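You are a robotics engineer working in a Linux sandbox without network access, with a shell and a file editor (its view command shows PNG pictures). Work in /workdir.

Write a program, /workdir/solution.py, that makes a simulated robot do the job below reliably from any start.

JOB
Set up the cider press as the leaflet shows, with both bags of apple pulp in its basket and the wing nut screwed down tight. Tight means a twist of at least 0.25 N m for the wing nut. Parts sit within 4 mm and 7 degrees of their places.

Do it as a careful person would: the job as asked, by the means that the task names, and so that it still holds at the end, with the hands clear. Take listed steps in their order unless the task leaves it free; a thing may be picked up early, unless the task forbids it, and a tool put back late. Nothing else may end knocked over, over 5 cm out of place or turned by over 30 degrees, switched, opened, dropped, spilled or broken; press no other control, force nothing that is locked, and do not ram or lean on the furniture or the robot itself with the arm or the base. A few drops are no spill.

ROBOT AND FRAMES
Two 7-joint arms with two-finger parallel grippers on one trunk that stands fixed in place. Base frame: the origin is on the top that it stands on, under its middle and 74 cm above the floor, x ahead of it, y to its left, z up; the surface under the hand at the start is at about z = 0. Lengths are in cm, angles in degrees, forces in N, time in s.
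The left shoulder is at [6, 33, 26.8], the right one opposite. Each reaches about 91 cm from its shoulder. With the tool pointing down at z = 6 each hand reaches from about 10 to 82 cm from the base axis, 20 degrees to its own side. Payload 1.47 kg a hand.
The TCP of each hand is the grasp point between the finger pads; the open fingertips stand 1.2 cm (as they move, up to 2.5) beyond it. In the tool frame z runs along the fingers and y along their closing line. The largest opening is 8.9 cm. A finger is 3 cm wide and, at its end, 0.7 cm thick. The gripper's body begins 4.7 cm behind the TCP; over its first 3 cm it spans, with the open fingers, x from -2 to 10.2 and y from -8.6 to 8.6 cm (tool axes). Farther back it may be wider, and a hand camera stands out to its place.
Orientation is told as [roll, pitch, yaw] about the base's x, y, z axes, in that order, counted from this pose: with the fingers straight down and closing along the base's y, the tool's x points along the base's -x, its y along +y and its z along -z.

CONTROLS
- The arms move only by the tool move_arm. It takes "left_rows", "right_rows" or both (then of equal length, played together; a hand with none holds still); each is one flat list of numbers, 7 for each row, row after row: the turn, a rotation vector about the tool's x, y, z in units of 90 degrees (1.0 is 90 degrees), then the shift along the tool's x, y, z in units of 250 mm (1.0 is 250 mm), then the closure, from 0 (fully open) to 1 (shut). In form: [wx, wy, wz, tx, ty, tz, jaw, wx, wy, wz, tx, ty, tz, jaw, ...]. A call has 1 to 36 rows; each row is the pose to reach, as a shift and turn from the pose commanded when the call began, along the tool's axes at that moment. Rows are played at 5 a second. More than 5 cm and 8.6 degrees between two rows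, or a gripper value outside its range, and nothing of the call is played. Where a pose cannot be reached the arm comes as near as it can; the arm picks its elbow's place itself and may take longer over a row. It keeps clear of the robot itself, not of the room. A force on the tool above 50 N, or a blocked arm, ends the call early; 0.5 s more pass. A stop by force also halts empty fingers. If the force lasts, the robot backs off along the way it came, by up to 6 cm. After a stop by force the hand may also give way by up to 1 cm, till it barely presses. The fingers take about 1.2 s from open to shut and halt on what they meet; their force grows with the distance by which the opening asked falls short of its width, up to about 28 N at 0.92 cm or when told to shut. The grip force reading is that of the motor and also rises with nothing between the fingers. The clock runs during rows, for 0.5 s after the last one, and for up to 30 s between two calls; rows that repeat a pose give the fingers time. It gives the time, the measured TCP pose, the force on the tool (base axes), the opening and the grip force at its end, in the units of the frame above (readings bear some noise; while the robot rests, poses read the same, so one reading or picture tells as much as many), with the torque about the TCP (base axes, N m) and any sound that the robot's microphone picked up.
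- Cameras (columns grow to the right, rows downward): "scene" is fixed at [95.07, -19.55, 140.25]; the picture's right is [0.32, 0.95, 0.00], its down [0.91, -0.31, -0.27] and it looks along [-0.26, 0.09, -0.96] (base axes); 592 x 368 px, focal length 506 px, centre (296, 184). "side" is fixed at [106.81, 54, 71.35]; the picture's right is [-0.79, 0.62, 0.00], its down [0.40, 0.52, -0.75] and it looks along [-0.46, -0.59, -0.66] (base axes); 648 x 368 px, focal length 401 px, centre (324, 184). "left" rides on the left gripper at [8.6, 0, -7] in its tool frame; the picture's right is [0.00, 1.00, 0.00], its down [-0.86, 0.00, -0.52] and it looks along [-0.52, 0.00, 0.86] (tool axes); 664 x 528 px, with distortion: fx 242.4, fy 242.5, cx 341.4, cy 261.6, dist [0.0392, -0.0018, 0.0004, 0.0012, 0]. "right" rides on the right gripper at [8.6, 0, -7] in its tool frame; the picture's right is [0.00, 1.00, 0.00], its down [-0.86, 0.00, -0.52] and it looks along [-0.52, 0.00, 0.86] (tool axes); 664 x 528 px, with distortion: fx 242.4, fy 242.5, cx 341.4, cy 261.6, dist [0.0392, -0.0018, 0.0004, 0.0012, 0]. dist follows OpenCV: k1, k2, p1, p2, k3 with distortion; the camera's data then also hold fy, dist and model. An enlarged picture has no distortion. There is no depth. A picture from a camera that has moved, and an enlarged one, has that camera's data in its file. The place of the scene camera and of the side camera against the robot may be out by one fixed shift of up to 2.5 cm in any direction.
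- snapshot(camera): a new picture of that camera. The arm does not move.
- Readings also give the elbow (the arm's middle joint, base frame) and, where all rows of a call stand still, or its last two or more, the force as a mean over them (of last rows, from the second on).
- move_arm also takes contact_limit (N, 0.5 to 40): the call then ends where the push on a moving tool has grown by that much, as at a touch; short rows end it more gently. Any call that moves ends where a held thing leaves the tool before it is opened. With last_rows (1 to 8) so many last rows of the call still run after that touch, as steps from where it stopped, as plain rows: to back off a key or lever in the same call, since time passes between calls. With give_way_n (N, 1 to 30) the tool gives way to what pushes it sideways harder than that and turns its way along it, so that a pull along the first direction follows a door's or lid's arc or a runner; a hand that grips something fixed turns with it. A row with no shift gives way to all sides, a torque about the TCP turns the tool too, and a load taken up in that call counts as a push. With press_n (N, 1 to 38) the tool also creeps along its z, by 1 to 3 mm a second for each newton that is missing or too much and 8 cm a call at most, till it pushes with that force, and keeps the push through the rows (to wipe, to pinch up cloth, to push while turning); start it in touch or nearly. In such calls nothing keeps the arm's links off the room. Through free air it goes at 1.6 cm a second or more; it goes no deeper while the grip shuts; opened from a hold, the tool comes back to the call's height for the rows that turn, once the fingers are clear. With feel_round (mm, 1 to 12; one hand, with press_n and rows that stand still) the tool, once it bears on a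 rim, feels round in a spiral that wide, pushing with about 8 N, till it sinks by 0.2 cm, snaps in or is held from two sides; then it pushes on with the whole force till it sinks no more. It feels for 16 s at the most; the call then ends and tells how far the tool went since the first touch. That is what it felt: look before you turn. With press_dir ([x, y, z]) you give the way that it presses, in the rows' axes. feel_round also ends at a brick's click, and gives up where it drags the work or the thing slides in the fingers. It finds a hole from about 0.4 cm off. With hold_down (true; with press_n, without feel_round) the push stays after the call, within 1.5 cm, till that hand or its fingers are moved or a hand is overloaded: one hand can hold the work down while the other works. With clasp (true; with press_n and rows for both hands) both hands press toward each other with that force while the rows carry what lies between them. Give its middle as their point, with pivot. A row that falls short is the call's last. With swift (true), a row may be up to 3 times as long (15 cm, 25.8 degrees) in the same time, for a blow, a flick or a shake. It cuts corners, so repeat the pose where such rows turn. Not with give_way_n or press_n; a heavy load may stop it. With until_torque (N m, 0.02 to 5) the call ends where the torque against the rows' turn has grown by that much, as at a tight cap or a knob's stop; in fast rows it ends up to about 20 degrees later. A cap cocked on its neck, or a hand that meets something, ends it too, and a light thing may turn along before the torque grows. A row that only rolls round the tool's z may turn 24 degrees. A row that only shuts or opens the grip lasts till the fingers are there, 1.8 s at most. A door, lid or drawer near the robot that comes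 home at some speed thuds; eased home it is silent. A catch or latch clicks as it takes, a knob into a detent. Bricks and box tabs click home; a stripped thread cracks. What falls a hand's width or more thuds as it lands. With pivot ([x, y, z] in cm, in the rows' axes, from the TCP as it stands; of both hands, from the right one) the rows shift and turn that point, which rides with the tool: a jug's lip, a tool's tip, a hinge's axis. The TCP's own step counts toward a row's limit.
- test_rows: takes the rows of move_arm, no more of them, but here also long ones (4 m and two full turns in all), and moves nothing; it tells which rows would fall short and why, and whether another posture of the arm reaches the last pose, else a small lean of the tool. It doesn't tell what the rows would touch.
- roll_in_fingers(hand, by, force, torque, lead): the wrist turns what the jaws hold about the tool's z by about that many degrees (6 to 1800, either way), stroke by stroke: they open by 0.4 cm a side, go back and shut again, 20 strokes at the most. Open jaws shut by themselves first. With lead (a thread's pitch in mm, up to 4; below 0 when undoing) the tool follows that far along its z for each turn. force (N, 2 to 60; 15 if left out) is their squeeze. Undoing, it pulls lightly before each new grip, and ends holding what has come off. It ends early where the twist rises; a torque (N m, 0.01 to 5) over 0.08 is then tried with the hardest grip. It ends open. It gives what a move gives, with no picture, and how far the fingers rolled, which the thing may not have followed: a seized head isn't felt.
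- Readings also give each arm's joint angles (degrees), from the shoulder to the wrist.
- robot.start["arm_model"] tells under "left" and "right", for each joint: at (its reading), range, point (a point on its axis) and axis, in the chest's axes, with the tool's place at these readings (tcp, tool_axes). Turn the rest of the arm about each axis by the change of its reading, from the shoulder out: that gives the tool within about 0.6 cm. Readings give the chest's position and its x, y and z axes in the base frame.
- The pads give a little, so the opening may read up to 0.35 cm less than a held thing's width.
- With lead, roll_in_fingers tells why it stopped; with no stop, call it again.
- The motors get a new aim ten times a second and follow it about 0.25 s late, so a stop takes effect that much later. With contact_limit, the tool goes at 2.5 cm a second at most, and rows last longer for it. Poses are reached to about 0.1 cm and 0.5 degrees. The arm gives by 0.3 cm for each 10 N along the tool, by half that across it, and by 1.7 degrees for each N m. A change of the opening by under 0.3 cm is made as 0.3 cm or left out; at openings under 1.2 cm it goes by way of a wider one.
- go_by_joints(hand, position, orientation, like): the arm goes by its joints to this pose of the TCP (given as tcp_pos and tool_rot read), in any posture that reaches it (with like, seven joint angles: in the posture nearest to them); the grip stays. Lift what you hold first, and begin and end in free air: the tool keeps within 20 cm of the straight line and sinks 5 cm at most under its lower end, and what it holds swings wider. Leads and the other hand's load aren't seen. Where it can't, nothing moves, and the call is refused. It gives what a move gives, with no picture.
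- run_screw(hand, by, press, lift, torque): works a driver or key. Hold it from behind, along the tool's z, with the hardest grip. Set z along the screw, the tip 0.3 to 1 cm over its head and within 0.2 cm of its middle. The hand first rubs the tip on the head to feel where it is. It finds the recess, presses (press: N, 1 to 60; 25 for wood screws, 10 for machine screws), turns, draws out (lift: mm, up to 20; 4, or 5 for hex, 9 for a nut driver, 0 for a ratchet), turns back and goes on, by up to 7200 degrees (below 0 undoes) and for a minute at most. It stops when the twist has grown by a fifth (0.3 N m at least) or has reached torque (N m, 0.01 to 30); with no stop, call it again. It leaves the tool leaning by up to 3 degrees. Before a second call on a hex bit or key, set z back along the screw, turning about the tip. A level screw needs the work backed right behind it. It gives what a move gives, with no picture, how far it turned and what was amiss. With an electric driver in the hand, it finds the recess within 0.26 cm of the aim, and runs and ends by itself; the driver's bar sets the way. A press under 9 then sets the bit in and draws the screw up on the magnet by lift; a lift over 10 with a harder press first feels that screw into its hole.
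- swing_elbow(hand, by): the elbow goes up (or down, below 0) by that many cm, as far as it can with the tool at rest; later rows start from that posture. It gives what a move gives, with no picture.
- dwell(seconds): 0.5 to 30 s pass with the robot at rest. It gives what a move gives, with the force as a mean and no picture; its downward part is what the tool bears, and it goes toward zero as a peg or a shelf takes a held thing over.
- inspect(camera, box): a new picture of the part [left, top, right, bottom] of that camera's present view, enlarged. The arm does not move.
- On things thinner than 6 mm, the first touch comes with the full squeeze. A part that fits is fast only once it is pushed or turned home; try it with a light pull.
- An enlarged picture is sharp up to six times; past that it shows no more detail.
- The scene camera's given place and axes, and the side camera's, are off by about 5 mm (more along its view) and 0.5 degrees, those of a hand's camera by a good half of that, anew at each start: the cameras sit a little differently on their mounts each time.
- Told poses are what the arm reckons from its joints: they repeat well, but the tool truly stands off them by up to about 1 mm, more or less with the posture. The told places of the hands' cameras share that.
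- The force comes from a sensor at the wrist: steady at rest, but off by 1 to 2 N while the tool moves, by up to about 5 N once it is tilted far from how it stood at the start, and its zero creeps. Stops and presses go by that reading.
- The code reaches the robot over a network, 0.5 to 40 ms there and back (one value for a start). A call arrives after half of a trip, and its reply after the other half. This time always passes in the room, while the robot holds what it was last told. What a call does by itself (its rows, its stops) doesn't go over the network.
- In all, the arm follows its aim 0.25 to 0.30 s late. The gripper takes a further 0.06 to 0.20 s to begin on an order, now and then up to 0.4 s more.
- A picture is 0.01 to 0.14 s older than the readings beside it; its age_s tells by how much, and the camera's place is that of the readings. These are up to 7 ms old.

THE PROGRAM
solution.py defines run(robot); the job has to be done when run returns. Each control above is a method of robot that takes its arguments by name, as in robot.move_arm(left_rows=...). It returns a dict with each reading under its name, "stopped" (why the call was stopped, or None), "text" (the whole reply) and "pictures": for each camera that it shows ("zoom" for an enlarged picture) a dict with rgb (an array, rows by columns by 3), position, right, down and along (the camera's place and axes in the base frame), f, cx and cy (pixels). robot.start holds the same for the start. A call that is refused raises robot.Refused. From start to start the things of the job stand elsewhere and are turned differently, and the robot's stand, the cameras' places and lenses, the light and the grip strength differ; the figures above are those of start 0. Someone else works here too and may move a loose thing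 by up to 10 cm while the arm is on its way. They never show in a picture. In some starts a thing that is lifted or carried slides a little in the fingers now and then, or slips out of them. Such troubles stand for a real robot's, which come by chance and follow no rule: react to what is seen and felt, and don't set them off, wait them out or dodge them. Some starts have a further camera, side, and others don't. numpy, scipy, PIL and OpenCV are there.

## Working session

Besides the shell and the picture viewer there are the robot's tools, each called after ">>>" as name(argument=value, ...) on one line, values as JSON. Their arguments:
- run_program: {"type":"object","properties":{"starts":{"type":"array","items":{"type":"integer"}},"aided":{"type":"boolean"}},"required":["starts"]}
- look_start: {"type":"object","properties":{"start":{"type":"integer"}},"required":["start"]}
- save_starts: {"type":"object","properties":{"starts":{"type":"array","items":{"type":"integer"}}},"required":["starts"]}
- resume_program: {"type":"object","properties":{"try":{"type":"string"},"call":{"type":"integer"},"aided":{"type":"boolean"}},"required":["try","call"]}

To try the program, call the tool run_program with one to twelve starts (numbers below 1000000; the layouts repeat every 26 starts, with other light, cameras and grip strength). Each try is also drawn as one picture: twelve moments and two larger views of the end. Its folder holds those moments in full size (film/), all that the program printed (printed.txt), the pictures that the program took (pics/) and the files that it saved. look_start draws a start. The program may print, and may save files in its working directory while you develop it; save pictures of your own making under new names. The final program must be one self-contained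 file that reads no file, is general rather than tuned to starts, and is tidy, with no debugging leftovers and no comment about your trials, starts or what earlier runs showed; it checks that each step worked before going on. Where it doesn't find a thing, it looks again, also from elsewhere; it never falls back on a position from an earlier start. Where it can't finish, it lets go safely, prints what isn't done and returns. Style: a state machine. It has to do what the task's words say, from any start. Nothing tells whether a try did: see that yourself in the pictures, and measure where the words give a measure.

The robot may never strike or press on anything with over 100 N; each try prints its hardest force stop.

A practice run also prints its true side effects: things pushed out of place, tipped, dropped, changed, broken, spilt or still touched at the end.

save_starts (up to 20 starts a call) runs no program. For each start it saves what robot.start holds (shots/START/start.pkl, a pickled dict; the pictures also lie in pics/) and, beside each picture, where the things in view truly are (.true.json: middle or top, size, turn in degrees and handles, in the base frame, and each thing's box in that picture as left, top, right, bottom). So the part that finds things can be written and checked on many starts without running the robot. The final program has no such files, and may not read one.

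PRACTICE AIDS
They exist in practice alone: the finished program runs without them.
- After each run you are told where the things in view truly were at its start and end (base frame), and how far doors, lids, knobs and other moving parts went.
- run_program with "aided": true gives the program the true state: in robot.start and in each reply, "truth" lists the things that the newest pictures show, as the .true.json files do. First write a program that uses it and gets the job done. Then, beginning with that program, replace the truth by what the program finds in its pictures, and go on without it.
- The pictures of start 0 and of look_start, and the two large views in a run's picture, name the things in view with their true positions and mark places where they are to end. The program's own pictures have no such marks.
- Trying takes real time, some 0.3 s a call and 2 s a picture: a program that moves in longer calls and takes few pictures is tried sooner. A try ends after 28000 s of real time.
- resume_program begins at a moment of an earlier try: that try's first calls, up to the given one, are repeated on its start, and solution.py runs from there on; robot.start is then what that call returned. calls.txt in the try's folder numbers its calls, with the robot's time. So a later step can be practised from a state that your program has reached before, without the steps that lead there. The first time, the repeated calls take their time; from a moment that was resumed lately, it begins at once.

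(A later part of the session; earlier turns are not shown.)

```bash
cd /workdir; cat dev/p3.py
```

```text
# ---------------------------------------------------------------- the gripper and the room around it

def finger_reach(opening):
    """How far the fingertips stand beyond the TCP."""
    return math.sqrt(5.5 ** 2 - (opening / 2 - 0.89) ** 2) - 3.0


def gripper_bodies(opening):
    tip, half = finger_reach(opening), opening / 2
    knuckle = 5.3 + 0.39 * opening
    finger = [slab((-1.5, 1.5, half, half + 0.7, tip), (-1.5, 1.5, half, half + 0.7, tip - 4)),
              slab((-0.8, 0.8, half, half + 1.45, tip - 1), (-0.8, 0.8, half, half + 1.45, tip - 4)),
              slab((-1.45, 1.45, half + 0.2, half + 1.6, tip - 4), (-1.45, 1.45, half, half + 3.2, tip - 6.2)),
              slab((-0.7, 0.7, half + 1, half + 3, tip - 5.7), (-0.7, 0.7, half + 1, knuckle, tip - 6.8)),
              slab((-0.7, 0.7, 4, knuckle, tip - 6.8), (-0.7, 0.7, 4, knuckle, tip - 9))]
    return finger + [body * [1, -1, 1] for body in finger] + [
        slab((-2, 2.8, -5.2, 5.2, -4.7), (-3.7, 3.8, -5.2, 5.2, -15)),
        slab((-3.8, 3.8, -5.5, 5.5, -15), (-4.5, 4.5, -5.5, 5.5, -24)),
        slab((-5.6, -3.2, -1.5, 1.5, -8.3), (-5.6, -3.2, -1.5, 1.5, -12)),
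        slab((9.2, 9.9, -1.5, 1.5, -6.6), (7.4, 11.2, -1.5, 1.5, -8.2)),
        slab((7.5, 11.1, -1.5, 1.5, -8.2), (3.5, 5.5, -0.6, 0.6, -12.5))]


@lru_cache(maxsize=None)
def gripper_skin(opening):
    """Points all over the outside of the gripper, in the tool frame."""
    skin = []
    for corners in gripper_bodies(opening):
        shares = [np.linspace(0, 1, 2 + int(np.linalg.norm(np.diff(corners, axis=k), axis=3).max() / 1.1)) for k in range(3)]
        grid = np.stack(np.meshgrid(*shares), -1).reshape(-1, 3)
        grid = grid[((grid == 0) | (grid == 1)).any(1)]
        weights = np.stack([1 - grid, grid], 2)
        skin.append(np.einsum("na,nb,nc,abcd->nd", weights[:, 0], weights[:, 1], weights[:, 2], corners))
    return np.concatenate(skin)


class Relief:
    """Height map of what stands on the table. The hand comes and goes vertically, so this tells what it meets."""
    CELL = 0.2
    CORNER = np.array([-25.0, -100.0])

    def __init__(self, bodies):
        self.heights = np.zeros((700, 1000), np.float32)
        self.grown = {}
        for body in sorted(bodies, key=lambda body: body[:, 2].max()):
            cells = np.round((body[:, :2] - self.CORNER) / self.CELL * 16).astype(np.int32)[:, ::-1]
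            cv2.fillConvexPoly(self.heights, cv2.convexHull(cells.copy()), float(body[:, 2].max()), shift=4)

    def headroom(self, points, margin):
        """Least height of each set of points over anything within `margin` of them."""
        if margin not in self.grown:
            size = 2 * round(margin / self.CELL) + 1
            self.grown[margin] = cv2.dilate(self.heights, cv2.getStructuringElement(cv2.MORPH_ELLIPSE, (size, size)))
        cells = np.round((points[..., :2] - self.CORNER) / self.CELL).astype(int)
        cells = np.clip(cells, 0, np.array(self.heights.shape) - 1)
        return (points[..., 2] - self.grown[margin][cells[..., 0], cells[..., 1]]).min(-1)

    def crowding(self, poses, opening):
        """A cost for each tool pose that grows as things come near the gripper; infinite where they touch."""
        skin = gripper_skin(round(opening, 1))
        fingers, rest = moved(poses, skin[skin[:, 2] > -1.6]), moved(poses, skin[skin[:, 2] <= -1.6])
        cost = np.zeros(len(poses))
        for margin, price in ((0.0, np.inf), (0.2, 6), (0.4, 3), (0.8, 1.5), (1.4, 0.7), (2.2, 0.3)):
            tight = (self.headroom(fingers, margin) < 0.05) | (self.headroom(rest, margin) < 0.2 + 0.6 * margin)
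            cost[tight] += price
        return cost


# ---------------------------------------------------------------- the arms

def spin(axis, angle):
    """Rotation matrices about one unit axis, for an array of angles in radians."""
    k = np.array([[0, -axis[2], axis[1]], [axis[2], 0, -axis[0]], [-axis[1], axis[0], 0]])
    return np.eye(3) + np.sin(angle)[:, None, None] * k + (1 - np.cos(angle))[:, None, None] * (k @ k)


class Chain:
    """Kinematics of one arm, for many postures at once."""

    def __init__(self, start, side):
        model, chest = start["arm_model"][side], np.array(start["chest axes"], float)
        self.at = np.array(model["at"], float)
        self.range = np.array(model["range"], float)
        self.points = np.array(model["point"]) @ chest + start["chest position"]
        self.axes = np.array(model["axis"]) @ chest
        self.axes /= np.linalg.norm(self.axes, axis=1, keepdims=True)
        self.tcp = np.array(model["tcp"]) @ chest + start["chest position"]
        self.tool = (np.array(model["tool_axes"]) @ chest).T
        self.shoulder = self.points[0]
        self.sense = np.sign(self.axes[0, 2])

    def forward(self, q):
        turn, shift = np.tile(np.eye(3), (len(q), 1, 1)), np.zeros((len(q), 3))
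        points, axes = [], []
        for j in range(7):
            points.append(turn @ self.points[j] + shift)
            axes.append(turn @ self.axes[j])
            turn = turn @ spin(self.axes[j], np.radians(q[:, j] - self.at[j]))
            shift = points[-1] - turn @ self.points[j]
        return turn @ self.tcp + shift, turn @ self.tool, np.stack(points, 1), np.stack(axes, 1)

    def solve(self, poses):
        """Elbow-up joint angles for tool poses, with each one's remaining error in cm."""
        pos, rot = poses[:, :3, 3], poses[:, :3, :3]
        out = pos - 24 * rot[:, :, 2] - self.shoulder
        bearing = np.degrees(np.arctan2(out[:, 1], out[:, 0]))
        facing = np.degrees(np.arctan2(rot[:, 1, 1], rot[:, 0, 1])) + 90
        q = np.tile([0.0, 10, 0, 110, 0, 70, 0], (len(pos), 1))
        q[:, 0], q[:, 6] = self.sense * bearing, -self.sense * wrap(facing - bearing)
        free = [0, 1, 3, 4, 5, 6]
        for _ in range(18):
            p, r, points, axes = self.forward(q)
            error = np.c_[pos - p, 10 * np.cross(r, rot, axis=1).sum(2)]
            jac = np.concatenate([np.cross(axes, p[:, None] - points), 20 * axes], 2)[:, free]
            step = np.linalg.solve(jac @ jac.transpose(0, 2, 1) + 2 * np.eye(6), jac @ error[..., None])[..., 0]
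            q[:, free] += np.degrees(step * np.minimum(1, 0.5 / (np.abs(step).max(1, keepdims=True) + 1e-9)))
            q[:, 3] = np.maximum(q[:, 3], 22)
        q[:, 6] = wrap(q[:, 6])
        return q, np.linalg.norm(error, axis=1)


class Hand:
    """One arm: its latest readings, its moves and its camera."""

    def __init__(self, robot, side):
        self.robot, self.side = robot, side
        self.chain = Chain(robot.start, side)
        self.read(robot.start)
        self.closure = 1 - min(1.0, self.opening / FULL_OPENING)
        self.lens = robot.start["pictures"][side]
        self.mount = inverse(self.pose) @ camera_pose(self.lens)
        self.mount_error = np.eye(4)
        self.outward = 1 if side == "left" else -1
        self.rest = self.polar(34, 8, 50)

    def polar(self, radius, bearing, z, tilt=0.0):
        """A tool pose about the shoulder, with the camera facing away; `bearing` counts toward the arm's own side."""
        bearing *= self.outward
        return tool_frame([*self.chain.shoulder[:2] + arc(radius, bearing, bearing)[0], z], bearing, tilt)

    def watch(self, point):
        """Rest from now on with the camera turned toward the point."""
        x, y, z = self.rest[:3, 3] - point
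        self.rest = tool_frame(self.rest[:3, 3], math.degrees(math.atan2(y, x)), math.degrees(math.atan2(math.hypot(x, y) + 10, z + 3)) - 33)

    def bearing(self, point):
        out = point - self.chain.shoulder
        return math.degrees(math.atan2(out[1], out[0]))

    def read(self, reply):
        self.pose = frame(*reply[self.side + "_tcp_pos"])
        self.pose[:3, :3] = Rotation.from_euler("xyz", reply[self.side + "_tool_rot"], degrees=True).as_matrix() @ TOOL_AT_REST
        self.force = np.array(reply[self.side + "_wrist_force"], float)
        self.opening = reply[self.side + "_gripper_width"]
        self.joints = np.array(reply[self.side + "_joint angles"], float)
        return reply

    def play(self, poses, **guards):
        """Go through the poses in one call; tells why it was stopped, or None."""
        rows = []
        for step in inverse(self.pose) @ np.array(poses):
            rows += [*Rotation.from_matrix(step[:3, :3]).as_rotvec() / (math.pi / 2), *step[:3, 3] / 25, self.closure]
        return self.read(self.robot.move_arm(**{self.side + "_rows": [float(v) for v in rows]}, **guards))["stopped"]

    def set_opening(self, opening, rows=2):
        self.closure = 1 - opening / FULL_OPENING
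        self.play([self.pose] * rows)

    def follow(self, waypoints, pace=4.0):
        """Travel along the waypoints, gathering speed and losing it gently; `pace` is in cm a row."""
        for _ in range(6):
            route = [self.pose] + list(waypoints)
            marks = np.cumsum([0] + [max(gap / pace, turn / 7.5, 1e-6) for gap, turn in map(apart, route, route[1:])])
            count = math.ceil(marks[-1]) + (2 if marks[-1] > 0.5 else 0)
            speeds = np.minimum(1, np.minimum(np.arange(1, count + 1), np.arange(count, 0, -1)) / 3)
            shares = np.interp(np.cumsum(speeds)[:36] / speeds.sum() * marks[-1], marks, np.arange(len(route)))
            legs = np.minimum(shares.astype(int), len(route) - 2)
            poses = [between(route[k], route[k + 1], share - k) for k, share in zip(legs, shares)]
            stopped = self.play(poses)
            if stopped:
                raise Trouble(f"the {self.side} arm was stopped: {stopped}")
            gap, turn = apart(self.pose, poses[-1])
            if gap > 1.0 or turn > 4:
                raise Trouble(f"the {self.side} arm fell short by {gap:.1f} cm and {turn:.0f} degrees")
            if count <= 36:
                return
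            waypoints = route[legs[-1] + 1:]

    def settle(self, goal):
        """Go to a nearby pose and trim what is left of the way, unless something is touched."""
        for _ in range(3):
            gap, turn = apart(self.pose, goal)
            if gap < 0.07 and turn < 0.5 or self.feel(goal, 4.0):
                break

    def feel(self, goal, limit=5.0, pace=0.5):
        """Go straight to a pose slowly; True if something was touched on the way."""
        start = self.pose
        legs = math.ceil(apart(start, goal)[0] / 7 + 1e-6)
        for leg in range(1, legs + 1):
            end = between(start, goal, leg / legs)
            gap, turn = apart(self.pose, end)
            count = min(36, math.ceil(max(gap / pace, turn / 3) + 1e-6))
            if self.play([between(self.pose, end, k / count) for k in range(1, count + 1)], contact_limit=limit):
                return True
        if apart(self.pose, goal)[0] > 0.6:
            raise Trouble(f"the {self.side} arm fell short")
        return False

    def posture(self, pose):
        """Joint angles with the elbow above the arm, and the shoulder not turned outward, where its housing sweeps the middle."""
        joints = self.chain.solve(pose[None])[0][0]
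        return joints + max(0.0, -joints[0]) * np.array([1, 0, -1, 0, 0, 0, 0])

    def unfold(self, goal):
        """Go to a pose by the joints, which also tidies the arm's posture."""
        orientation = Rotation.from_matrix(goal[:3, :3] @ TOOL_AT_REST).as_euler("xyz", degrees=True)
        self.read(self.robot.go_by_joints(hand=self.side, position=goal[:3, 3].tolist(), orientation=orientation.tolist(),
                                          like=self.posture(goal).tolist()))

    def strain(self, poses, relief):
        """A cost for each tool pose that grows toward the arm's limits; infinite beyond them or where a link meets something."""
        joints, error = self.chain.solve(poses)
        room = np.minimum(joints - self.chain.range[:, 0], self.chain.range[:, 1] - joints).min(1)
        points = self.chain.forward(joints)[2]
        links = np.concatenate([points[:, [a]] + np.linspace(first, 1, 7)[:, None] * (points[:, [b]] - points[:, [a]])
                                for a, b, first in ((1, 3, 0.45), (3, 4, 0), (4, 6, 0))], 1)
        cost = np.clip(22 - room, 0, None) / 8 + np.clip(60 - joints[:, 3], 0, None) / 12
        return np.where((error > 0.1) | (room < 4) | (relief.headroom(links, 6.0) < 6), np.inf, cost)

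    def flight(self, start, goal, relief, outline):
        """Poses that rise from `start`, swing about the shoulder over everything, and end above `goal`.

        `outline` holds the points of the gripper and its load. Gives None where the arm cannot follow.
        """
        shoulder = self.chain.shoulder
        ends = []
        for pose in (start, goal):
            out, bearing = pose[:3, 3] - shoulder, self.bearing(pose[:3, 3])
            roll = -self.chain.sense * self.chain.solve(pose[None])[0][0, 6]
            ends.append([math.hypot(*out[:2]), bearing, roll + wrap(heading_of(pose) - bearing - roll), tilt_of(pose), pose[2, 3]])
        a, b = np.array(ends)
        span = np.linalg.norm(goal[:2, 3] - start[:2, 3])
        ways = []
        for floor, tuck in itertools.product((TALLEST_PART * (span > 3), 0), (0, 10, 20)):
            count = 2 + int(max((span + 2 * tuck) / 1.5, np.abs(b - a)[2:4].max() / 7))
            steps = np.linspace(a, b, count)
            steps[:, 0] -= np.clip(steps[:, 0] - 34, 0, tuck) * np.sin(np.linspace(0, math.pi, count))
            poses = np.array([tool_frame([*shoulder[:2] + arc(radius, bearing, bearing, 1)[0], z], bearing + roll, tilt)
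                              for radius, bearing, roll, tilt, z in steps])
            points = moved(poses, outline)
            headroom = np.minimum(relief.headroom(points, 3.0), points[..., 2].min(1) - floor)
            least = poses[:, 2, 3] + np.maximum(0, 2.0 - headroom)
            poses[:, 2, 3] = np.minimum(np.maximum.accumulate(least), np.maximum.accumulate(least[::-1])[::-1])
            poses[:, 2, 3] = [max(z - 1.2 * abs(k - n) for n, z in enumerate(poses[:, 2, 3])) for k in range(count)]
            strain = self.strain(poses, relief)
            ways.append((strain.max() + tuck / 20 - floor / 5, list(poses)))
            if strain.max() < strain[[0, -1]].max() + 1 < np.inf:
                break
        strain, way = min(ways, key=lambda way: way[0])
        return way if np.isfinite(strain) else None

    def outline(self):
        return gripper_skin(round(max(self.opening, (1 - self.closure) * FULL_OPENING), 1))

    def fly(self, goal, relief, load=None):
        """Go over everything to a pose; `load` holds the points of what is carried, in the tool frame."""
        way = self.flight(self.pose, goal, relief, self.outline() if load is None else np.r_[self.outline(), load])
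        if way is None:
            raise OutOfReach(f"the {self.side} arm finds no way")
        if load is None and abs(self.joints[0] - self.posture(self.pose)[0]) > 14:
            self.follow(way[:1])
            self.unfold(self.pose)
        self.follow(way + [goal], 4.5 if load is None else 3.0)

    def park(self, relief):
        if apart(self.pose, self.rest)[0] < 1:
            return
        if self.flight(self.pose, self.rest, relief, self.outline()):
            self.fly(self.rest, relief)
        else:
            self.play([raised(self.pose, by) for by in np.arange(0, max(1, 38 - self.pose[2, 3]), 2)])
            self.unfold(self.rest)

    def aimed(self, point, turn, tilt, z, aside=0.0):
        """A tool pose at height z whose camera looks down on the point; `turn` counts from the arm's own direction."""
        heading = self.bearing(point) + turn
        pose = tool_frame([0, 0, z], heading, tilt)
        pose[:2, 3] = (frame(*point, heading) @ frame(5 + 0.35 * tilt, aside) - pose @ self.mount)[:2, 3]
        return pose

    def viewpoint(self, point, relief):
        """The easiest tool pose from which the camera looks down on the point."""
        poses = np.array([self.aimed(point, turn, tilt, z) for turn in range(-120, 121, 30) for tilt in (0, -15, -30) for z in (30, 24)])
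        cost = self.strain(poses, relief) + relief.crowding(raised(poses, -2), FULL_OPENING)
        cost += [apart(pose, self.pose)[1] / 180 + abs(tilt_of(pose)) / 40 + (30 - pose[2, 3]) / 8 for pose in poses]
        for k in np.argsort(cost)[:12]:
            if np.isfinite(cost[k]) and self.flight(self.pose, poses[k], relief, self.outline()):
                return poses[k]
        raise OutOfReach(f"the {self.side} arm cannot get over the place to look at")

    def slopes(self, points):
        local = moved(inverse(self.pose @ self.mount), points)
        return local[:, :2] / np.maximum(local[:, 2:], 1.0)

    def overlooks(self, points):
        """Whether the camera sees the points from well above, and not behind the fingers."""
        across, down = self.slopes(points).T
        steep = unit(points - (self.pose @ self.mount)[:3, 3])[:, 2] < -0.8
        return bool(np.all(steep & (np.abs(across) < 0.9) & (down > -0.9) & (down < 0.15)))

    def screen(self):
        return self.pose, planes_of(gripper_bodies(self.opening)[:-2])

    def view(self, picture):
        return View(picture, self.mount_error, [self.screen()])

    def look(self, points, margin):
        """An enlarged view of the points, with a margin in cm around them."""
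        slopes = self.slopes(np.concatenate([points + margin * step for step in np.r_[np.eye(3), -np.eye(3)]]))
        pixels = slopes * (1 + self.lens["dist"][0] * (slopes ** 2).sum(1, keepdims=True)) * self.lens["f"]
        size = np.array(self.lens["rgb"].shape[1::-1])
        pixels = np.clip(pixels + [self.lens["cx"], self.lens["cy"]], 0, size)
        half = max(1 / 5, *np.ptp(pixels, axis=0) / size) * size / 2
        middle = np.clip((pixels.min(0) + pixels.max(0)) / 2, half, size - half)
        box = np.r_[middle - half, middle + half].round().astype(int).tolist()
        return self.view(self.robot.inspect(camera=self.side, box=box)["pictures"]["zoom"])
```

```bash
cd /workdir; cat dev/p4.py dev/p5.py
```

```text
# ---------------------------------------------------------------- seeing

TONE_AXES = np.array([[0.33, 1.0, -0.4], [0.34, -1.0, -0.4], [0.33, 0.0, 0.8]], np.float32)
TONE_SPREAD = np.array([0.42, 0.11, 0.13])
COLOURS = {"black": (4.05, 0.0, 0.0), "grey": (5.15, 0.02, -0.02), "paper": (5.3, 0.03, -0.08), "brass": (4.8, 0.23, -0.63),
           "burlap": (4.84, 0.16, -0.29), "beech": (4.85, 0.18, -0.31), "oak": (4.86, 0.27, -0.33), "walnut": (4.66, 0.26, -0.23),
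           "crimson": (4.52, 0.5, -0.23), "red": (4.68, 0.53, -0.25)}
EDGE_CONTRAST = 0.07


def camera_pose(picture):
    pose = np.eye(4)
    pose[:3] = np.c_[picture["right"], picture["down"], picture["along"], picture["position"]]
    return pose


def sample(image, pixels):
    """The image's values at pixel places, in an array of any shape."""
    places = pixels.astype(np.float32).reshape(len(pixels), -1, 2)
    return cv2.remap(image, places, None, cv2.INTER_LINEAR, borderMode=cv2.BORDER_REPLICATE).reshape(*pixels.shape[:-1], -1)


def blocked(planes, points, eye, shrink):
    """Which of the lines from the points to the eye pass through one of the convex bodies."""
    normals, offsets = planes[..., :3].reshape(-1, 3), planes[..., 3].ravel() + shrink
    here = (points.astype(np.float32) @ normals.T + offsets).reshape(len(points), *planes.shape[:2])
    there = (eye.astype(np.float32) @ normals.T + offsets).reshape(planes.shape[:2])
    crossing = here / (here - there + 1e-9)
    enter, leave = np.where(here > 0, crossing, 0).max(2), np.where(there > 0, crossing, 1).min(2)
    return ((enter < leave) & ~((here > 0) & (there > 0)).any(2)).any(1)


class View:
    """An undistorted picture and the place of its camera; `screens` are the poses and planes of things in the way."""

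    def __init__(self, picture, mount_error=np.eye(4), screens=()):
        self.told = camera_pose(picture)
        self.pose = self.told @ mount_error
        self.f, self.centre = picture["f"], np.array([picture["cx"], picture["cy"]]) - 0.5
        self.rgb = cv2.GaussianBlur(picture["rgb"].astype(np.float32), (0, 0), 0.8)
        self.tones = np.log(self.rgb + 25) @ TONE_AXES
        self.size = np.array(self.rgb.shape[1::-1])
        self.screens = list(screens)
        self.maps = {}

    def pixels(self, local):
        """Where points that are given in the camera's frame lie in the picture."""
        return self.f * local[..., :2] / np.maximum(local[..., 2:], 0.5) + self.centre

    def project(self, points):
        return self.pixels(moved(inverse(self.pose), points))

    def scale(self, point):
        """Pixels to the cm at a point."""
        return self.f / max(3.0, (point - self.pose[:3, 3]) @ self.pose[:3, 2])

    def holds(self, pixels, border=4):
        return ((pixels > border) & (pixels < self.size - 1 - border)).all(-1)

    def shows(self, points, things):
        """Which points lie in the picture with none of the things in front of them."""
        shown = self.holds(self.project(points))
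        screens = [(thing.pose, thing.shape.planes, 0.07) for thing in things] + [(*screen, -0.15) for screen in self.screens]
        for pose, planes, shrink in screens:
            if shown.any():
                back = inverse(pose)
                shown[shown] = ~blocked(planes, moved(back, points[shown]), moved(back, self.pose[None, :3, 3])[0], shrink)
        return shown

    def edges(self, thing, others=()):
        """The edges of a thing that show: points and directions in its own frame, and weights."""
        point, direction, one, other, size = thing.shape.edges.transpose(1, 0, 2)
        sight = unit(moved(inverse(thing.pose), self.pose[None, :3, 3]) - point)
        a, b = (one * sight).sum(1), (other * sight).sum(1)
        outline = (a > 0) != (b > 0)
        crease = (np.minimum(a, b) > 0.05) & ((one * other).sum(1) < 0.7)
        weight = np.where(outline, 1.0, 0.5 * crease) * size[:, 0] * np.linalg.norm(np.cross(direction, sight), axis=1)
        keep = np.flatnonzero(weight > 0.01)
        keep = keep[self.shows(moved(thing.pose, point[keep]), [thing, *others])]
        return point[keep], direction[keep], weight[keep]

    def across(self, pose, points, directions):
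        """Pixels of edge points, and the unit vectors along and across the edge there."""
        pixels = self.project(moved(pose, points))
        along = unit(self.project(moved(pose, points + 0.05 * directions)) - pixels)
        return pixels, along, along[..., ::-1] * [1, -1]

    def nearest_edges(self, pixels, along, across, blur):
        """How far across the picture's own edge lies from each of the pixels, and how sure that is, from 0 to 1."""
        step = max(1.0, blur / 3)
        offsets = np.arange(-math.ceil(2.5 * blur / step) - 2, math.ceil(2.5 * blur / step) + 3) * step
        places = pixels[:, None, None] + offsets[:, None, None] * across[:, None, None] + np.arange(-1, 2)[:, None] * 1.5 * step * along[:, None, None]
        tones = sample(self.tones, places)
        rise = np.linalg.norm((tones[:, 2:] - tones[:, :-2]).mean(2), axis=2)
        drift = np.linalg.norm((tones[:, 2:-2, 2] - tones[:, 2:-2, 0]), axis=2) / 1.5
        before, here, after = rise[:, :-2], rise[:, 1:-1], rise[:, 2:]
        peak = (here >= before) & (here > after) & (drift < 0.6 * here)
        where = offsets[2:-2] + step * 0.5 * (before - after) / np.minimum(before - 2 * here + after, -1e-6)
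        where = np.where(peak, where, 0)
        pull = peak * here ** 2 / (here ** 2 + EDGE_CONTRAST ** 2) * np.exp(-0.5 * (where / blur) ** 2)
        best = np.argmax(pull * np.sqrt(here), axis=1)[:, None]
        return np.take_along_axis(where, best, 1)[:, 0], np.take_along_axis(pull, best, 1)[:, 0]

    def edge_maps(self, shrink):
        """For each of eight directions, how clearly an edge runs that way near each pixel of the shrunk picture."""
        if shrink not in self.maps:
            tones = cv2.resize(self.tones, None, fx=1 / shrink, fy=1 / shrink, interpolation=cv2.INTER_AREA)
            slope = (cv2.Sobel(tones, -1, 1, 0) + 1j * cv2.Sobel(tones, -1, 0, 1)) / 4
            doubled = (slope ** 2).sum(2)
            strength, angle = np.abs(doubled) / (np.abs(doubled) + 2 * EDGE_CONTRAST ** 2), np.angle(doubled)
            maps = [(strength * np.maximum(0, np.cos(angle - k * math.pi / 4)) ** 2).astype(np.float32) for k in range(8)]
            maps = np.array([cv2.GaussianBlur(0.5 * (each + cv2.dilate(each, np.ones((3, 3)))), (0, 0), 0.8) for each in maps])
            self.maps[shrink] = maps - 0.5 * np.roll(maps, 4, axis=0)
        return self.maps[shrink]

    def colour_match(self, thing, shifts=np.zeros((1, 3)), others=()):
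        """How well the picture has the thing's colours when the thing is moved by each of the shifts, from 0 to 1."""
        points = moved(thing.pose, np.array([point for _, point in thing.shape.patches]))
        colours = np.array([COLOURS[colour] for colour, _ in thing.shape.patches])
        shown = self.shows(points + [0, 0, 0.1], others) if len(shifts) == 1 else np.ones(len(points), bool)
        if not shown.any():
            return np.full(len(shifts), 0.5)
        pixels = self.project(points[shown] + shifts[:, None])
        spread = TONE_SPREAD + np.abs(colours[shown]) * [0, 0.12, 0.12]
        match = np.exp(-0.5 * (((sample(self.tones, pixels) - colours[shown]) / spread) ** 2).sum(2))
        return (match * self.holds(pixels)).mean(1)

    def edge_match(self, thing, shifts, step, others=()):
        """How well the picture has the thing's edges when the thing is moved by each of the shifts, which lie `step` apart."""
        points, directions, weights = self.edges(thing, others)
        if len(points) < 5:
            return np.zeros(len(shifts))
        picks = np.searchsorted(np.cumsum(weights), (np.arange(90) + 0.5) / 90 * weights.sum())
        across = self.across(thing.pose, points[picks], directions[picks])[2]
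        bins = np.round(np.arctan2(across[:, 1], across[:, 0]) / (math.pi / 8)).astype(int) % 8
        shrink = 1.5 ** max(0, round(math.log(step * self.scale(thing.pose[:3, 3]) / 3, 1.5)))
        maps = self.edge_maps(shrink)
        local = moved(inverse(self.pose) @ thing.pose, points[picks]) + (shifts @ self.pose[:3, :3])[:, None]
        cells = np.clip((self.pixels(local) + 0.5) / shrink, 0, np.array(maps.shape[:0:-1]) - 1).astype(int)
        return maps[bins, cells[..., 1], cells[..., 0]].mean(1)


def nudge(values):
    """The pose of a shift in cm and a turn in degrees, given as six numbers."""
    pose = frame(*values[:3])
    pose[:3, :3] = Rotation.from_rotvec(values[3:6], degrees=True).as_matrix()
    return pose


def fit(arrange, leeway, blurs, others=()):
    """Least squares fit of model edges to picture edges.

    `arrange(values)` sets the poses of things and views from the values and gives the (view, thing) pairs to compare.
    `leeway` is how far each value is expected to stray from zero, `blurs` how far in cm an edge is sought, step by step.
    Gives the values and the share of the edges that was found.
    """
    leeway = np.array(leeway, float)
    values, free = np.zeros(len(leeway)), np.flatnonzero(leeway)
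    for count, blur in enumerate(blurs):
        pairs = arrange(values)
        if count % 3 == 0:
            edges = [view.edges(thing, [t for t in {*others, *(t for v, t in pairs if v is view)} if t is not thing]) for view, thing in pairs]
        rows = []
        for (view, thing), (points, directions, weights) in zip(pairs, edges):
            if len(points):
                scale = view.scale(moved(thing.pose, points).mean(0))
                pixels, along, across = view.across(thing.pose, points, directions)
                offset, sure = view.nearest_edges(pixels, along, across, max(1.0, blur * scale))
                rows.append((view, thing, points, pixels, across / scale, offset / scale, weights * sure, weights))
        if not rows:
            return values, 0.0
        slopes = []
        for k in free:
            arrange(values + 0.01 * np.eye(len(values))[k])
            slopes.append(np.concatenate([((view.project(moved(thing.pose, points)) - pixels) * across).sum(1) / 0.01
                                          for view, thing, points, pixels, across, *_ in rows]))
        offset, trust, weights = (np.concatenate([row[k] for row in rows]) for k in (5, 6, 7))
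        slopes, prior = np.array(slopes), max(blur, 0.12) ** 2 / leeway[free] ** 2
        values[free] += np.linalg.solve((slopes * trust) @ slopes.T + np.diag(prior), (slopes * trust) @ offset - prior * values[free])
    arrange(values)
    return values, trust.sum() / weights.sum()


BLURS = (0.5, 0.4, 0.3, 0.2, 0.15, 0.1, 0.08, 0.08, 0.08)


def fit_thing(views, thing, leeway, others=(), blurs=BLURS):
    """Moves a thing to where the views show it; tells how well it matches."""
    start = thing.pose

    def arrange(values):
        thing.pose = start @ nudge(values)
        return [(view, thing) for view in views]

    return fit(arrange, leeway, blurs, others)[1]


def stitch(pictures, whole, zoom):
    """One picture, `zoom` times the size of `whole`, from enlarged pictures of its parts."""
    joined = {**whole, **{key: whole[key] * zoom for key in ("f", "cx", "cy")}}
    joined["rgb"] = cv2.resize(whole["rgb"], None, fx=zoom, fy=zoom, interpolation=cv2.INTER_CUBIC)
    size = joined["rgb"].shape[1::-1]
    for picture in pictures:
        k = joined["f"] / picture["f"]
        warp = np.array([[k, 0, joined["cx"] - 0.5 - k * (picture["cx"] - 0.5)], [0, k, joined["cy"] - 0.5 - k * (picture["cy"] - 0.5)]])
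        inside = cv2.warpAffine(np.ones(picture["rgb"].shape[:2], np.float32), warp, size) > 0.999
        patch = cv2.warpAffine(picture["rgb"], warp, size)[inside]
        exposure = np.median((joined["rgb"][inside] + 1.0) / (patch + 1.0), axis=0)
        joined["rgb"][inside] = np.minimum(patch * exposure, 255)
    return joined


def mosaic(robot, camera):
    """A sharp picture of all that a camera sees."""
    height, width = robot.start["pictures"][camera]["rgb"].shape[:2]
    boxes = [[0, 0, width, height]] + [[max(0, width * i // 3 - 2), max(0, height * j // 3 - 2), min(width, width * (i + 1) // 3 + 2),
                                        min(height, height * (j + 1) // 3 + 2)] for i in range(3) for j in range(3)]
    whole, *pictures = (robot.inspect(camera=camera, box=box)["pictures"]["zoom"] for box in boxes)
    return stitch(pictures, whole, 3)


def grid(reach, step, axes=((1, 0, 0), (0, 1, 0))):
    """Shifts up to `reach` either way along two axes."""
    steps = np.arange(-round(reach / step), round(reach / step) + 1) * step
    return np.stack(np.meshgrid(steps, steps), -1).reshape(-1, 2) @ np.array(axes, float)


def likely_poses(views, name, poses, shifts, step, others=(), count=1):
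    """The best of all the poses, each tried at every shift; no two of them are nearly the same."""
    rated = []
    for pose in poses:
        trial = Thing(name, pose)
        colour = views[0].colour_match(trial, shifts)
        worth = np.flatnonzero(colour > (0.2 if len(shifts) > 1000 else -1))
        if len(worth):
            scores = sum(view.edge_match(trial, shifts[worth], step, others) for view in views) * (0.5 + colour[worth])
            rated += [(scores[k], frame(*shifts[worth[k]]) @ pose) for k in np.argsort(-scores)[:6 * count - 5]]
    best = []
    for _, pose in sorted(rated, key=lambda entry: -entry[0]):
        if all(np.linalg.norm((pose - other)[:3, 3]) > 3 * step or pose[:3, 0] @ other[:3, 0] < 0.9 for other in best):
            best.append(pose)
            if len(best) == count:
                break
    return best


def close_in(view, thing, step, others=()):
    """Moves a standing thing to where the view shows it, from within about `step`; tells how well it matches."""
    yaws = np.array([0, -1, 1, -2, 2]) * 5 * step if thing.shape.symmetry < ANY_TURN else [0]
    for pose in likely_poses([view], thing.name, [thing.pose @ frame(yaw=yaw) for yaw in yaws], grid(step, step / 3), step / 3, others):
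        thing.pose = pose
    edges = fit_thing([view], thing, (1, 1, 0, 0, 0, 5 * (len(yaws) > 1)), others, step * np.array([0.5, 0.4, 0.3, 0.25, 0.2, 0.2]))
    return edges * (0.6 + 0.4 * min(1.0, view.colour_match(thing, others=others)[0] / 0.6))


def search(view, name, centres, reach, z, others=(), count=8):
    """Every place within `reach` of the centres where a standing thing may be, as (match, thing), the best first."""
    step = SHAPES[name].search_step
    poses = [frame(x, y, z, yaw) for x, y in centres if view.holds(view.project(np.array([[x, y, z]])), -150).all()
             for yaw in SHAPES[name].yaws]
    things = [Thing(name, pose) for pose in likely_poses([view], name, poses, grid(reach, step), step, others, count)]
    return sorted(((close_in(view, thing, step, others), thing) for thing in things), key=lambda entry: -entry[0])


def locate(views, thing, reach, others, leeway):
    """Moves a thing to where close views show it, from within `reach`; tells how well it matches."""
    yaws = (0, -5, 5, -10, 10) if thing.shape.symmetry < ANY_TURN else (0,)
    for pose in likely_poses(views, thing.name, [thing.pose @ frame(yaw=yaw) for yaw in yaws], grid(reach, 0.25), 0.25, others):
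        thing.pose = pose
    edges = fit_thing(views, thing, leeway, others, BLURS[1:])
    return edges * (0.6 + 0.4 * min(1.0, views[0].colour_match(thing, others=others)[0] / 0.5))


def locate_in_jaws(views, thing, tool, others):
    """Moves a held thing to where the views show it. It may have slid and turned between the pads, but less is likelier."""
    expected, pads = thing.pose, tool @ frame(z=1.5)
    turned = [pads @ nudge([0, 0, 0, 0, turn, 0]) @ inverse(pads) @ expected for turn in np.arange(-10, 11, 2)]
    shifts = grid(2.0, 0.2, pads[:3, [0, 2]].T)
    shifts = shifts[(shifts[:, 2] < 0.7) & (np.hypot(*shifts[:, :2].T) < 1.5)]
    results = []
    for slid, start in enumerate([expected, expected] + likely_poses(views, thing.name, turned, shifts, 0.12, others, 3)):
        def arrange(values):
            thing.pose = pads @ nudge(values) @ inverse(pads) @ start
            return [(view, thing) for view in views]

        match = fit(arrange, (0.3, 0.1, 0.3, 0.5, 2.5, 1.5) if slid else (0.15, 0.1, 0.08, 0.3, 0.8, 1), BLURS[3:], others)[1]
        gap, turn = apart(thing.pose @ inverse(expected) @ pads, pads)
        results.append((match - 0.02 * (slid > 0) - 0.02 * gap - 0.005 * turn, match, thing.pose))
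    _, match, thing.pose = max(results, key=lambda result: result[0])
    return match


def line_up(view, thing, others):
    """Shifts the camera of a view so that it shows a thing where that is known to be."""
    start = view.pose

    def arrange(values):
        view.pose = frame(*values) @ start
        return [(view, thing)]

    fit(arrange, (0.15, 0.15, 0.15), BLURS[2:], others)


def overlap(thing, others):
    """Whether a thing would stand where one of the others does."""
    points = moved(thing.pose, np.array([point for _, point in thing.shape.patches])) * [1, 1, 0]
    heights = Relief([body for other in others for body in other.bodies()]).headroom(points[:, None], 0.2)
    return (heights < 0).mean() > 0.3


def spout_turn(views, pose):
    """By how much the pan's pose has to be turned for the spout to lie where the views show it."""
    def match(yaw):
        spout, rim = Thing("pan spout", pose @ frame(yaw=yaw)), [Thing("pan rim", pose)]
        return sum(view.edge_match(spout, np.zeros((1, 3)), 0.25, rim)[0] + 0.3 * view.colour_match(spout, others=rim)[0] for view in views)

    return max(np.arange(-180, 180, 2.5), key=match)


def calibrate_cameras(shots, pan, others):
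    """From (hand, view) pairs of the pan, find its pose and correct each hand's camera mount; gives the pose and the match."""
    hands, views = list(dict.fromkeys(hand for hand, _ in shots)), [view for _, view in shots]
    rows, places = [np.eye(2 + 3 * len(hands))[2:] * 0.2], [np.zeros(3 * len(hands))]
    for hand, view in shots:
        rim = Thing("pan rim", pan)
        if locate([view], rim, 3.5, others, (0.3, 0.3, 0.3, 0, 0, 0)) > 0.4:
            rows.append(np.hstack([np.eye(3, 2)] + [-view.pose[:3, :3] * (other is hand) for other in hands]))
            places.append(rim.pose[:3, 3])
    solution = np.linalg.lstsq(np.concatenate(rows), np.concatenate(places), rcond=None)[0]
    errors = [hand.mount_error @ frame(*shift) for hand, shift in zip(hands, solution[2:].reshape(-1, 3))]
    thing = Thing("pan rim", frame(*solution[:2]))
    start = thing.pose

    def arrange(values):
        thing.pose = start @ frame(*values[:2], 0, values[2])
        for hand, error, change in zip(hands, errors, values[3:].reshape(-1, 6)):
            hand.mount_error = error @ nudge(change)
        for hand, view in shots:
            view.pose = view.told @ hand.mount_error
        return [(view, thing) for view in views]

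    arrange(np.zeros(3 + 6 * len(hands)))
    thing.name, start = "pan", start @ frame(yaw=spout_turn(views, start))
    match = fit(arrange, [0.3, 0.3, 3] + [0.3] * 6 * len(hands), (0.15, 0.15, 0.12, 0.1, 0.1, 0.08, 0.08, 0.08, 0.08), others)[1]
    return thing.pose, match


# ---------------------------------------------------------------- how each part is held and where it goes

@dataclass
class Kind:
    seats: list          # x, y, z and yaw of its places in the press frame
    grips: list          # (cost, tool pose in the part's frame)
    width: float         # between the pads
    spread: float        # opening to go down over it
    release: float       # opening to let go of it
    aside: float = 0.0   # how far outward it is kept on the way down
    near: float = 1.5    # height over its place at which it is lined up with it
    drop: float = 0.0    # height over its place from which it has to be let go
    bias: tuple = (0, 0)  # how far outward, and toward the gripped end, it is let go
    thumb: float = 0.0   # how far outward of its grip it is then pressed home
    stand: float = 0.0   # height at which it stands in a holder


def grips(x, y, low, heading, tilts, width, depth, cost=0.0):
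    """Tool poses that put a point `depth` behind the fingertips over x, y, with the pads' lowest corner at `low`."""
    found, tip = [], finger_reach(width)
    for tilt in tilts:
        pose = tool_frame([x, y, low], heading, tilt)
        pose[:2, 3] -= (tip - depth) * pose[:2, 2]
        pose[2, 3] += tip * abs(pose[2, 2]) + 1.5 * abs(pose[2, 0])
        found.append((cost + abs(tilt - tilts[0]) / 8, pose))
    return found


HOVER = 1.0     # extra height at which a carried part arrives, in case it has slid down
UPRIGHT = (0, -10, 10, -20, 20, -30, 30)
KINDS = {
    "drain plate": Kind([(0, 0, 4.5, 0)], grips(0.24, 0, 0.7, 0, (37, 42), 2.6, 1.2), 2.5, 4.6, 3.6),
    "basket half": Kind([(0, 0, 4.5, 0), (0, 0, 4.5, 180)], [g for s in (1, -1) for g in grips(6.3, 0, 6.1, 90 * s, (-22, 22), 1.2, 2.0)],
                        1.2, 3.2, 2.3, aside=1.0, near=3.0),
    "staple": Kind([(0, 8, 11.3, 0), (0, -8, 11.3, 0)], grips(0, 0, 2.8, 0, UPRIGHT + (-40, 40), 0.8, 0.7),
                   0.8, 2.4, 1.8, near=3.0, drop=0.6, stand=0.6),
    "bag": Kind([(0, 0, 5.1, 0), (0, 0, 5.1, 180)],
                [g for s in (1, -1) for g in grips(2.85, 3.3 * s, 5.9, 90 * s, (3, 12, 20), 4.9, 0.7)
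                 + grips(2.85, 3.3 * s, 5.9, -90 * s, (-10, -18), 4.9, 0.7, cost=1.5)],
                4.9, 7.0, 7.5, aside=-0.1, near=4.2, drop=3.7, bias=(0.4, -0.3), thumb=-1.2),
    "half-moon plate": Kind([(0, 0, 12.1, 0), (0, 0, 12.1, 180)],
                            [g for s in (1, -1) for g in grips(3, 2.1 * s, 1.4, 90 * s, (15, 25), 1.5, 0.8)
                             + grips(3, -2.1 * s, 1.4, 90 * s, (-22, -32), 1.5, 0.8)], 1.55, 3.2, 2.2, near=3.2, drop=1.2),
    "block": Kind([(0, 2.4, 14.9, 0), (0, -2.4, 14.9, 0)],
                  grips(2.8, 0, 1.0, 0, (0, 10, 20), 2.6, 0.8) + grips(-2.8, 0, 1.0, 0, (-12, -20, -30), 2.6, 0.8), 2.6, 4.2, 3.2, aside=0.6),
    "thrust plate": Kind([(0, 0, 17.5, 0)], grips(0, 0, 0.75, 0, UPRIGHT, 2.9, 0.7), 3.0, 4.8, 3.9),
    "washer": Kind([(0, 0, 19.5, 0)], grips(0, 0, -0.35, 0, UPRIGHT[:5], 3.4, 0.55), 3.4, 5.2, 4.4, stand=1.2),
    "wing nut": Kind([(0, 0, 21.0, 0)], grips(0, 0, 1.9, 0, UPRIGHT, 3.2, 0.7), 3.2, 5.0, 4.2),
}


@dataclass
class Plan:
    cost: float
    part: Thing
    hand: Hand
    grip: np.ndarray     # the tool in the part's frame
    seat: tuple
    place: np.ndarray    # the part in the press frame


def guess_parts(view, name, others):
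    """Where a wide view may show parts of a kind, as (match, part)."""
    stand = KINDS[name].stand
    guesses = [(match * (0.75 if stand else 1), part) for match, part in search(view, name, TABLE, 12, TRAY_FLOOR, others, 10)]
    for match, both in search(view, name + " with holder", TABLE, 12, stand, others, 10) if stand else ():
        guesses.append((match, Thing(name, both.pose, holder=Thing(name + " holder", both.pose))))
    return guesses


def entry_height(name):
    """Height over its place from which a part comes straight down."""
    return 4.5 if name == "staple" else SPINDLE_TOP + 1.0 - KINDS[name].seats[0][2]


def make_plan(part, seat, pan, hands, relief):
    """The easiest way to take a part and bring it to a seat, with either hand; None if there is none."""
    kind, symmetry = KINDS[part.name], part.shape.symmetry
    turns = np.array([frame(yaw=360 * k / symmetry) for k in range(symmetry)])
    places = np.array([frame(*seat) @ frame(yaw=yaw) for yaw in np.arange(0, 360, 360 / (ANY_TURN if part.name == "wing nut" else symmetry))])
    options = []
    for cost, grip in kind.grips:
        takes = part.pose @ turns @ grip
        puts = pan.pose @ raised(places, kind.drop) @ grip
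        above = raised(puts, entry_height(part.name) + HOVER + 0.7 - kind.drop)
        take_room, put_room = relief.crowding(takes, kind.spread), relief.crowding(puts, kind.release)
        for hand in hands:
            take = take_room + np.maximum(hand.strain(takes, relief), hand.strain(raised(takes, 7), relief))
            put = put_room + np.maximum(hand.strain(puts, relief), hand.strain(above, relief))
            way = np.linalg.norm(takes[0, :2, 3] - hand.chain.shoulder[:2]) / 25
            for i in np.argsort(take)[:3]:
                for j in np.argsort(put)[:3]:
                    swing = abs(wrap(heading_of(takes[i]) - heading_of(puts[j]))) / 180
                    options.append((Plan(cost + take[i] + put[j] + way + swing, part, hand, turns[i] @ grip, seat, places[j]), raised(takes[i], 5), above[j]))
    for plan, take, over in sorted(options, key=lambda option: option[0].cost)[:40]:
        outline = np.r_[gripper_skin(kind.width), moved(inverse(plan.grip), part.shape.corners)]
        if np.isfinite(plan.cost) and plan.hand.flight(take, over, relief, outline):
            return plan
    return None


def best_plan(plans):
    """The easiest of the plans, counting in what it leaves for the second part of a pair."""
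    def cost(plan):
        return 1.2 * plan.cost + min((other.cost for other in plans if other.part is not plan.part and other.seat != plan.seat), default=20)

    return min(plans, key=cost, default=None)
```

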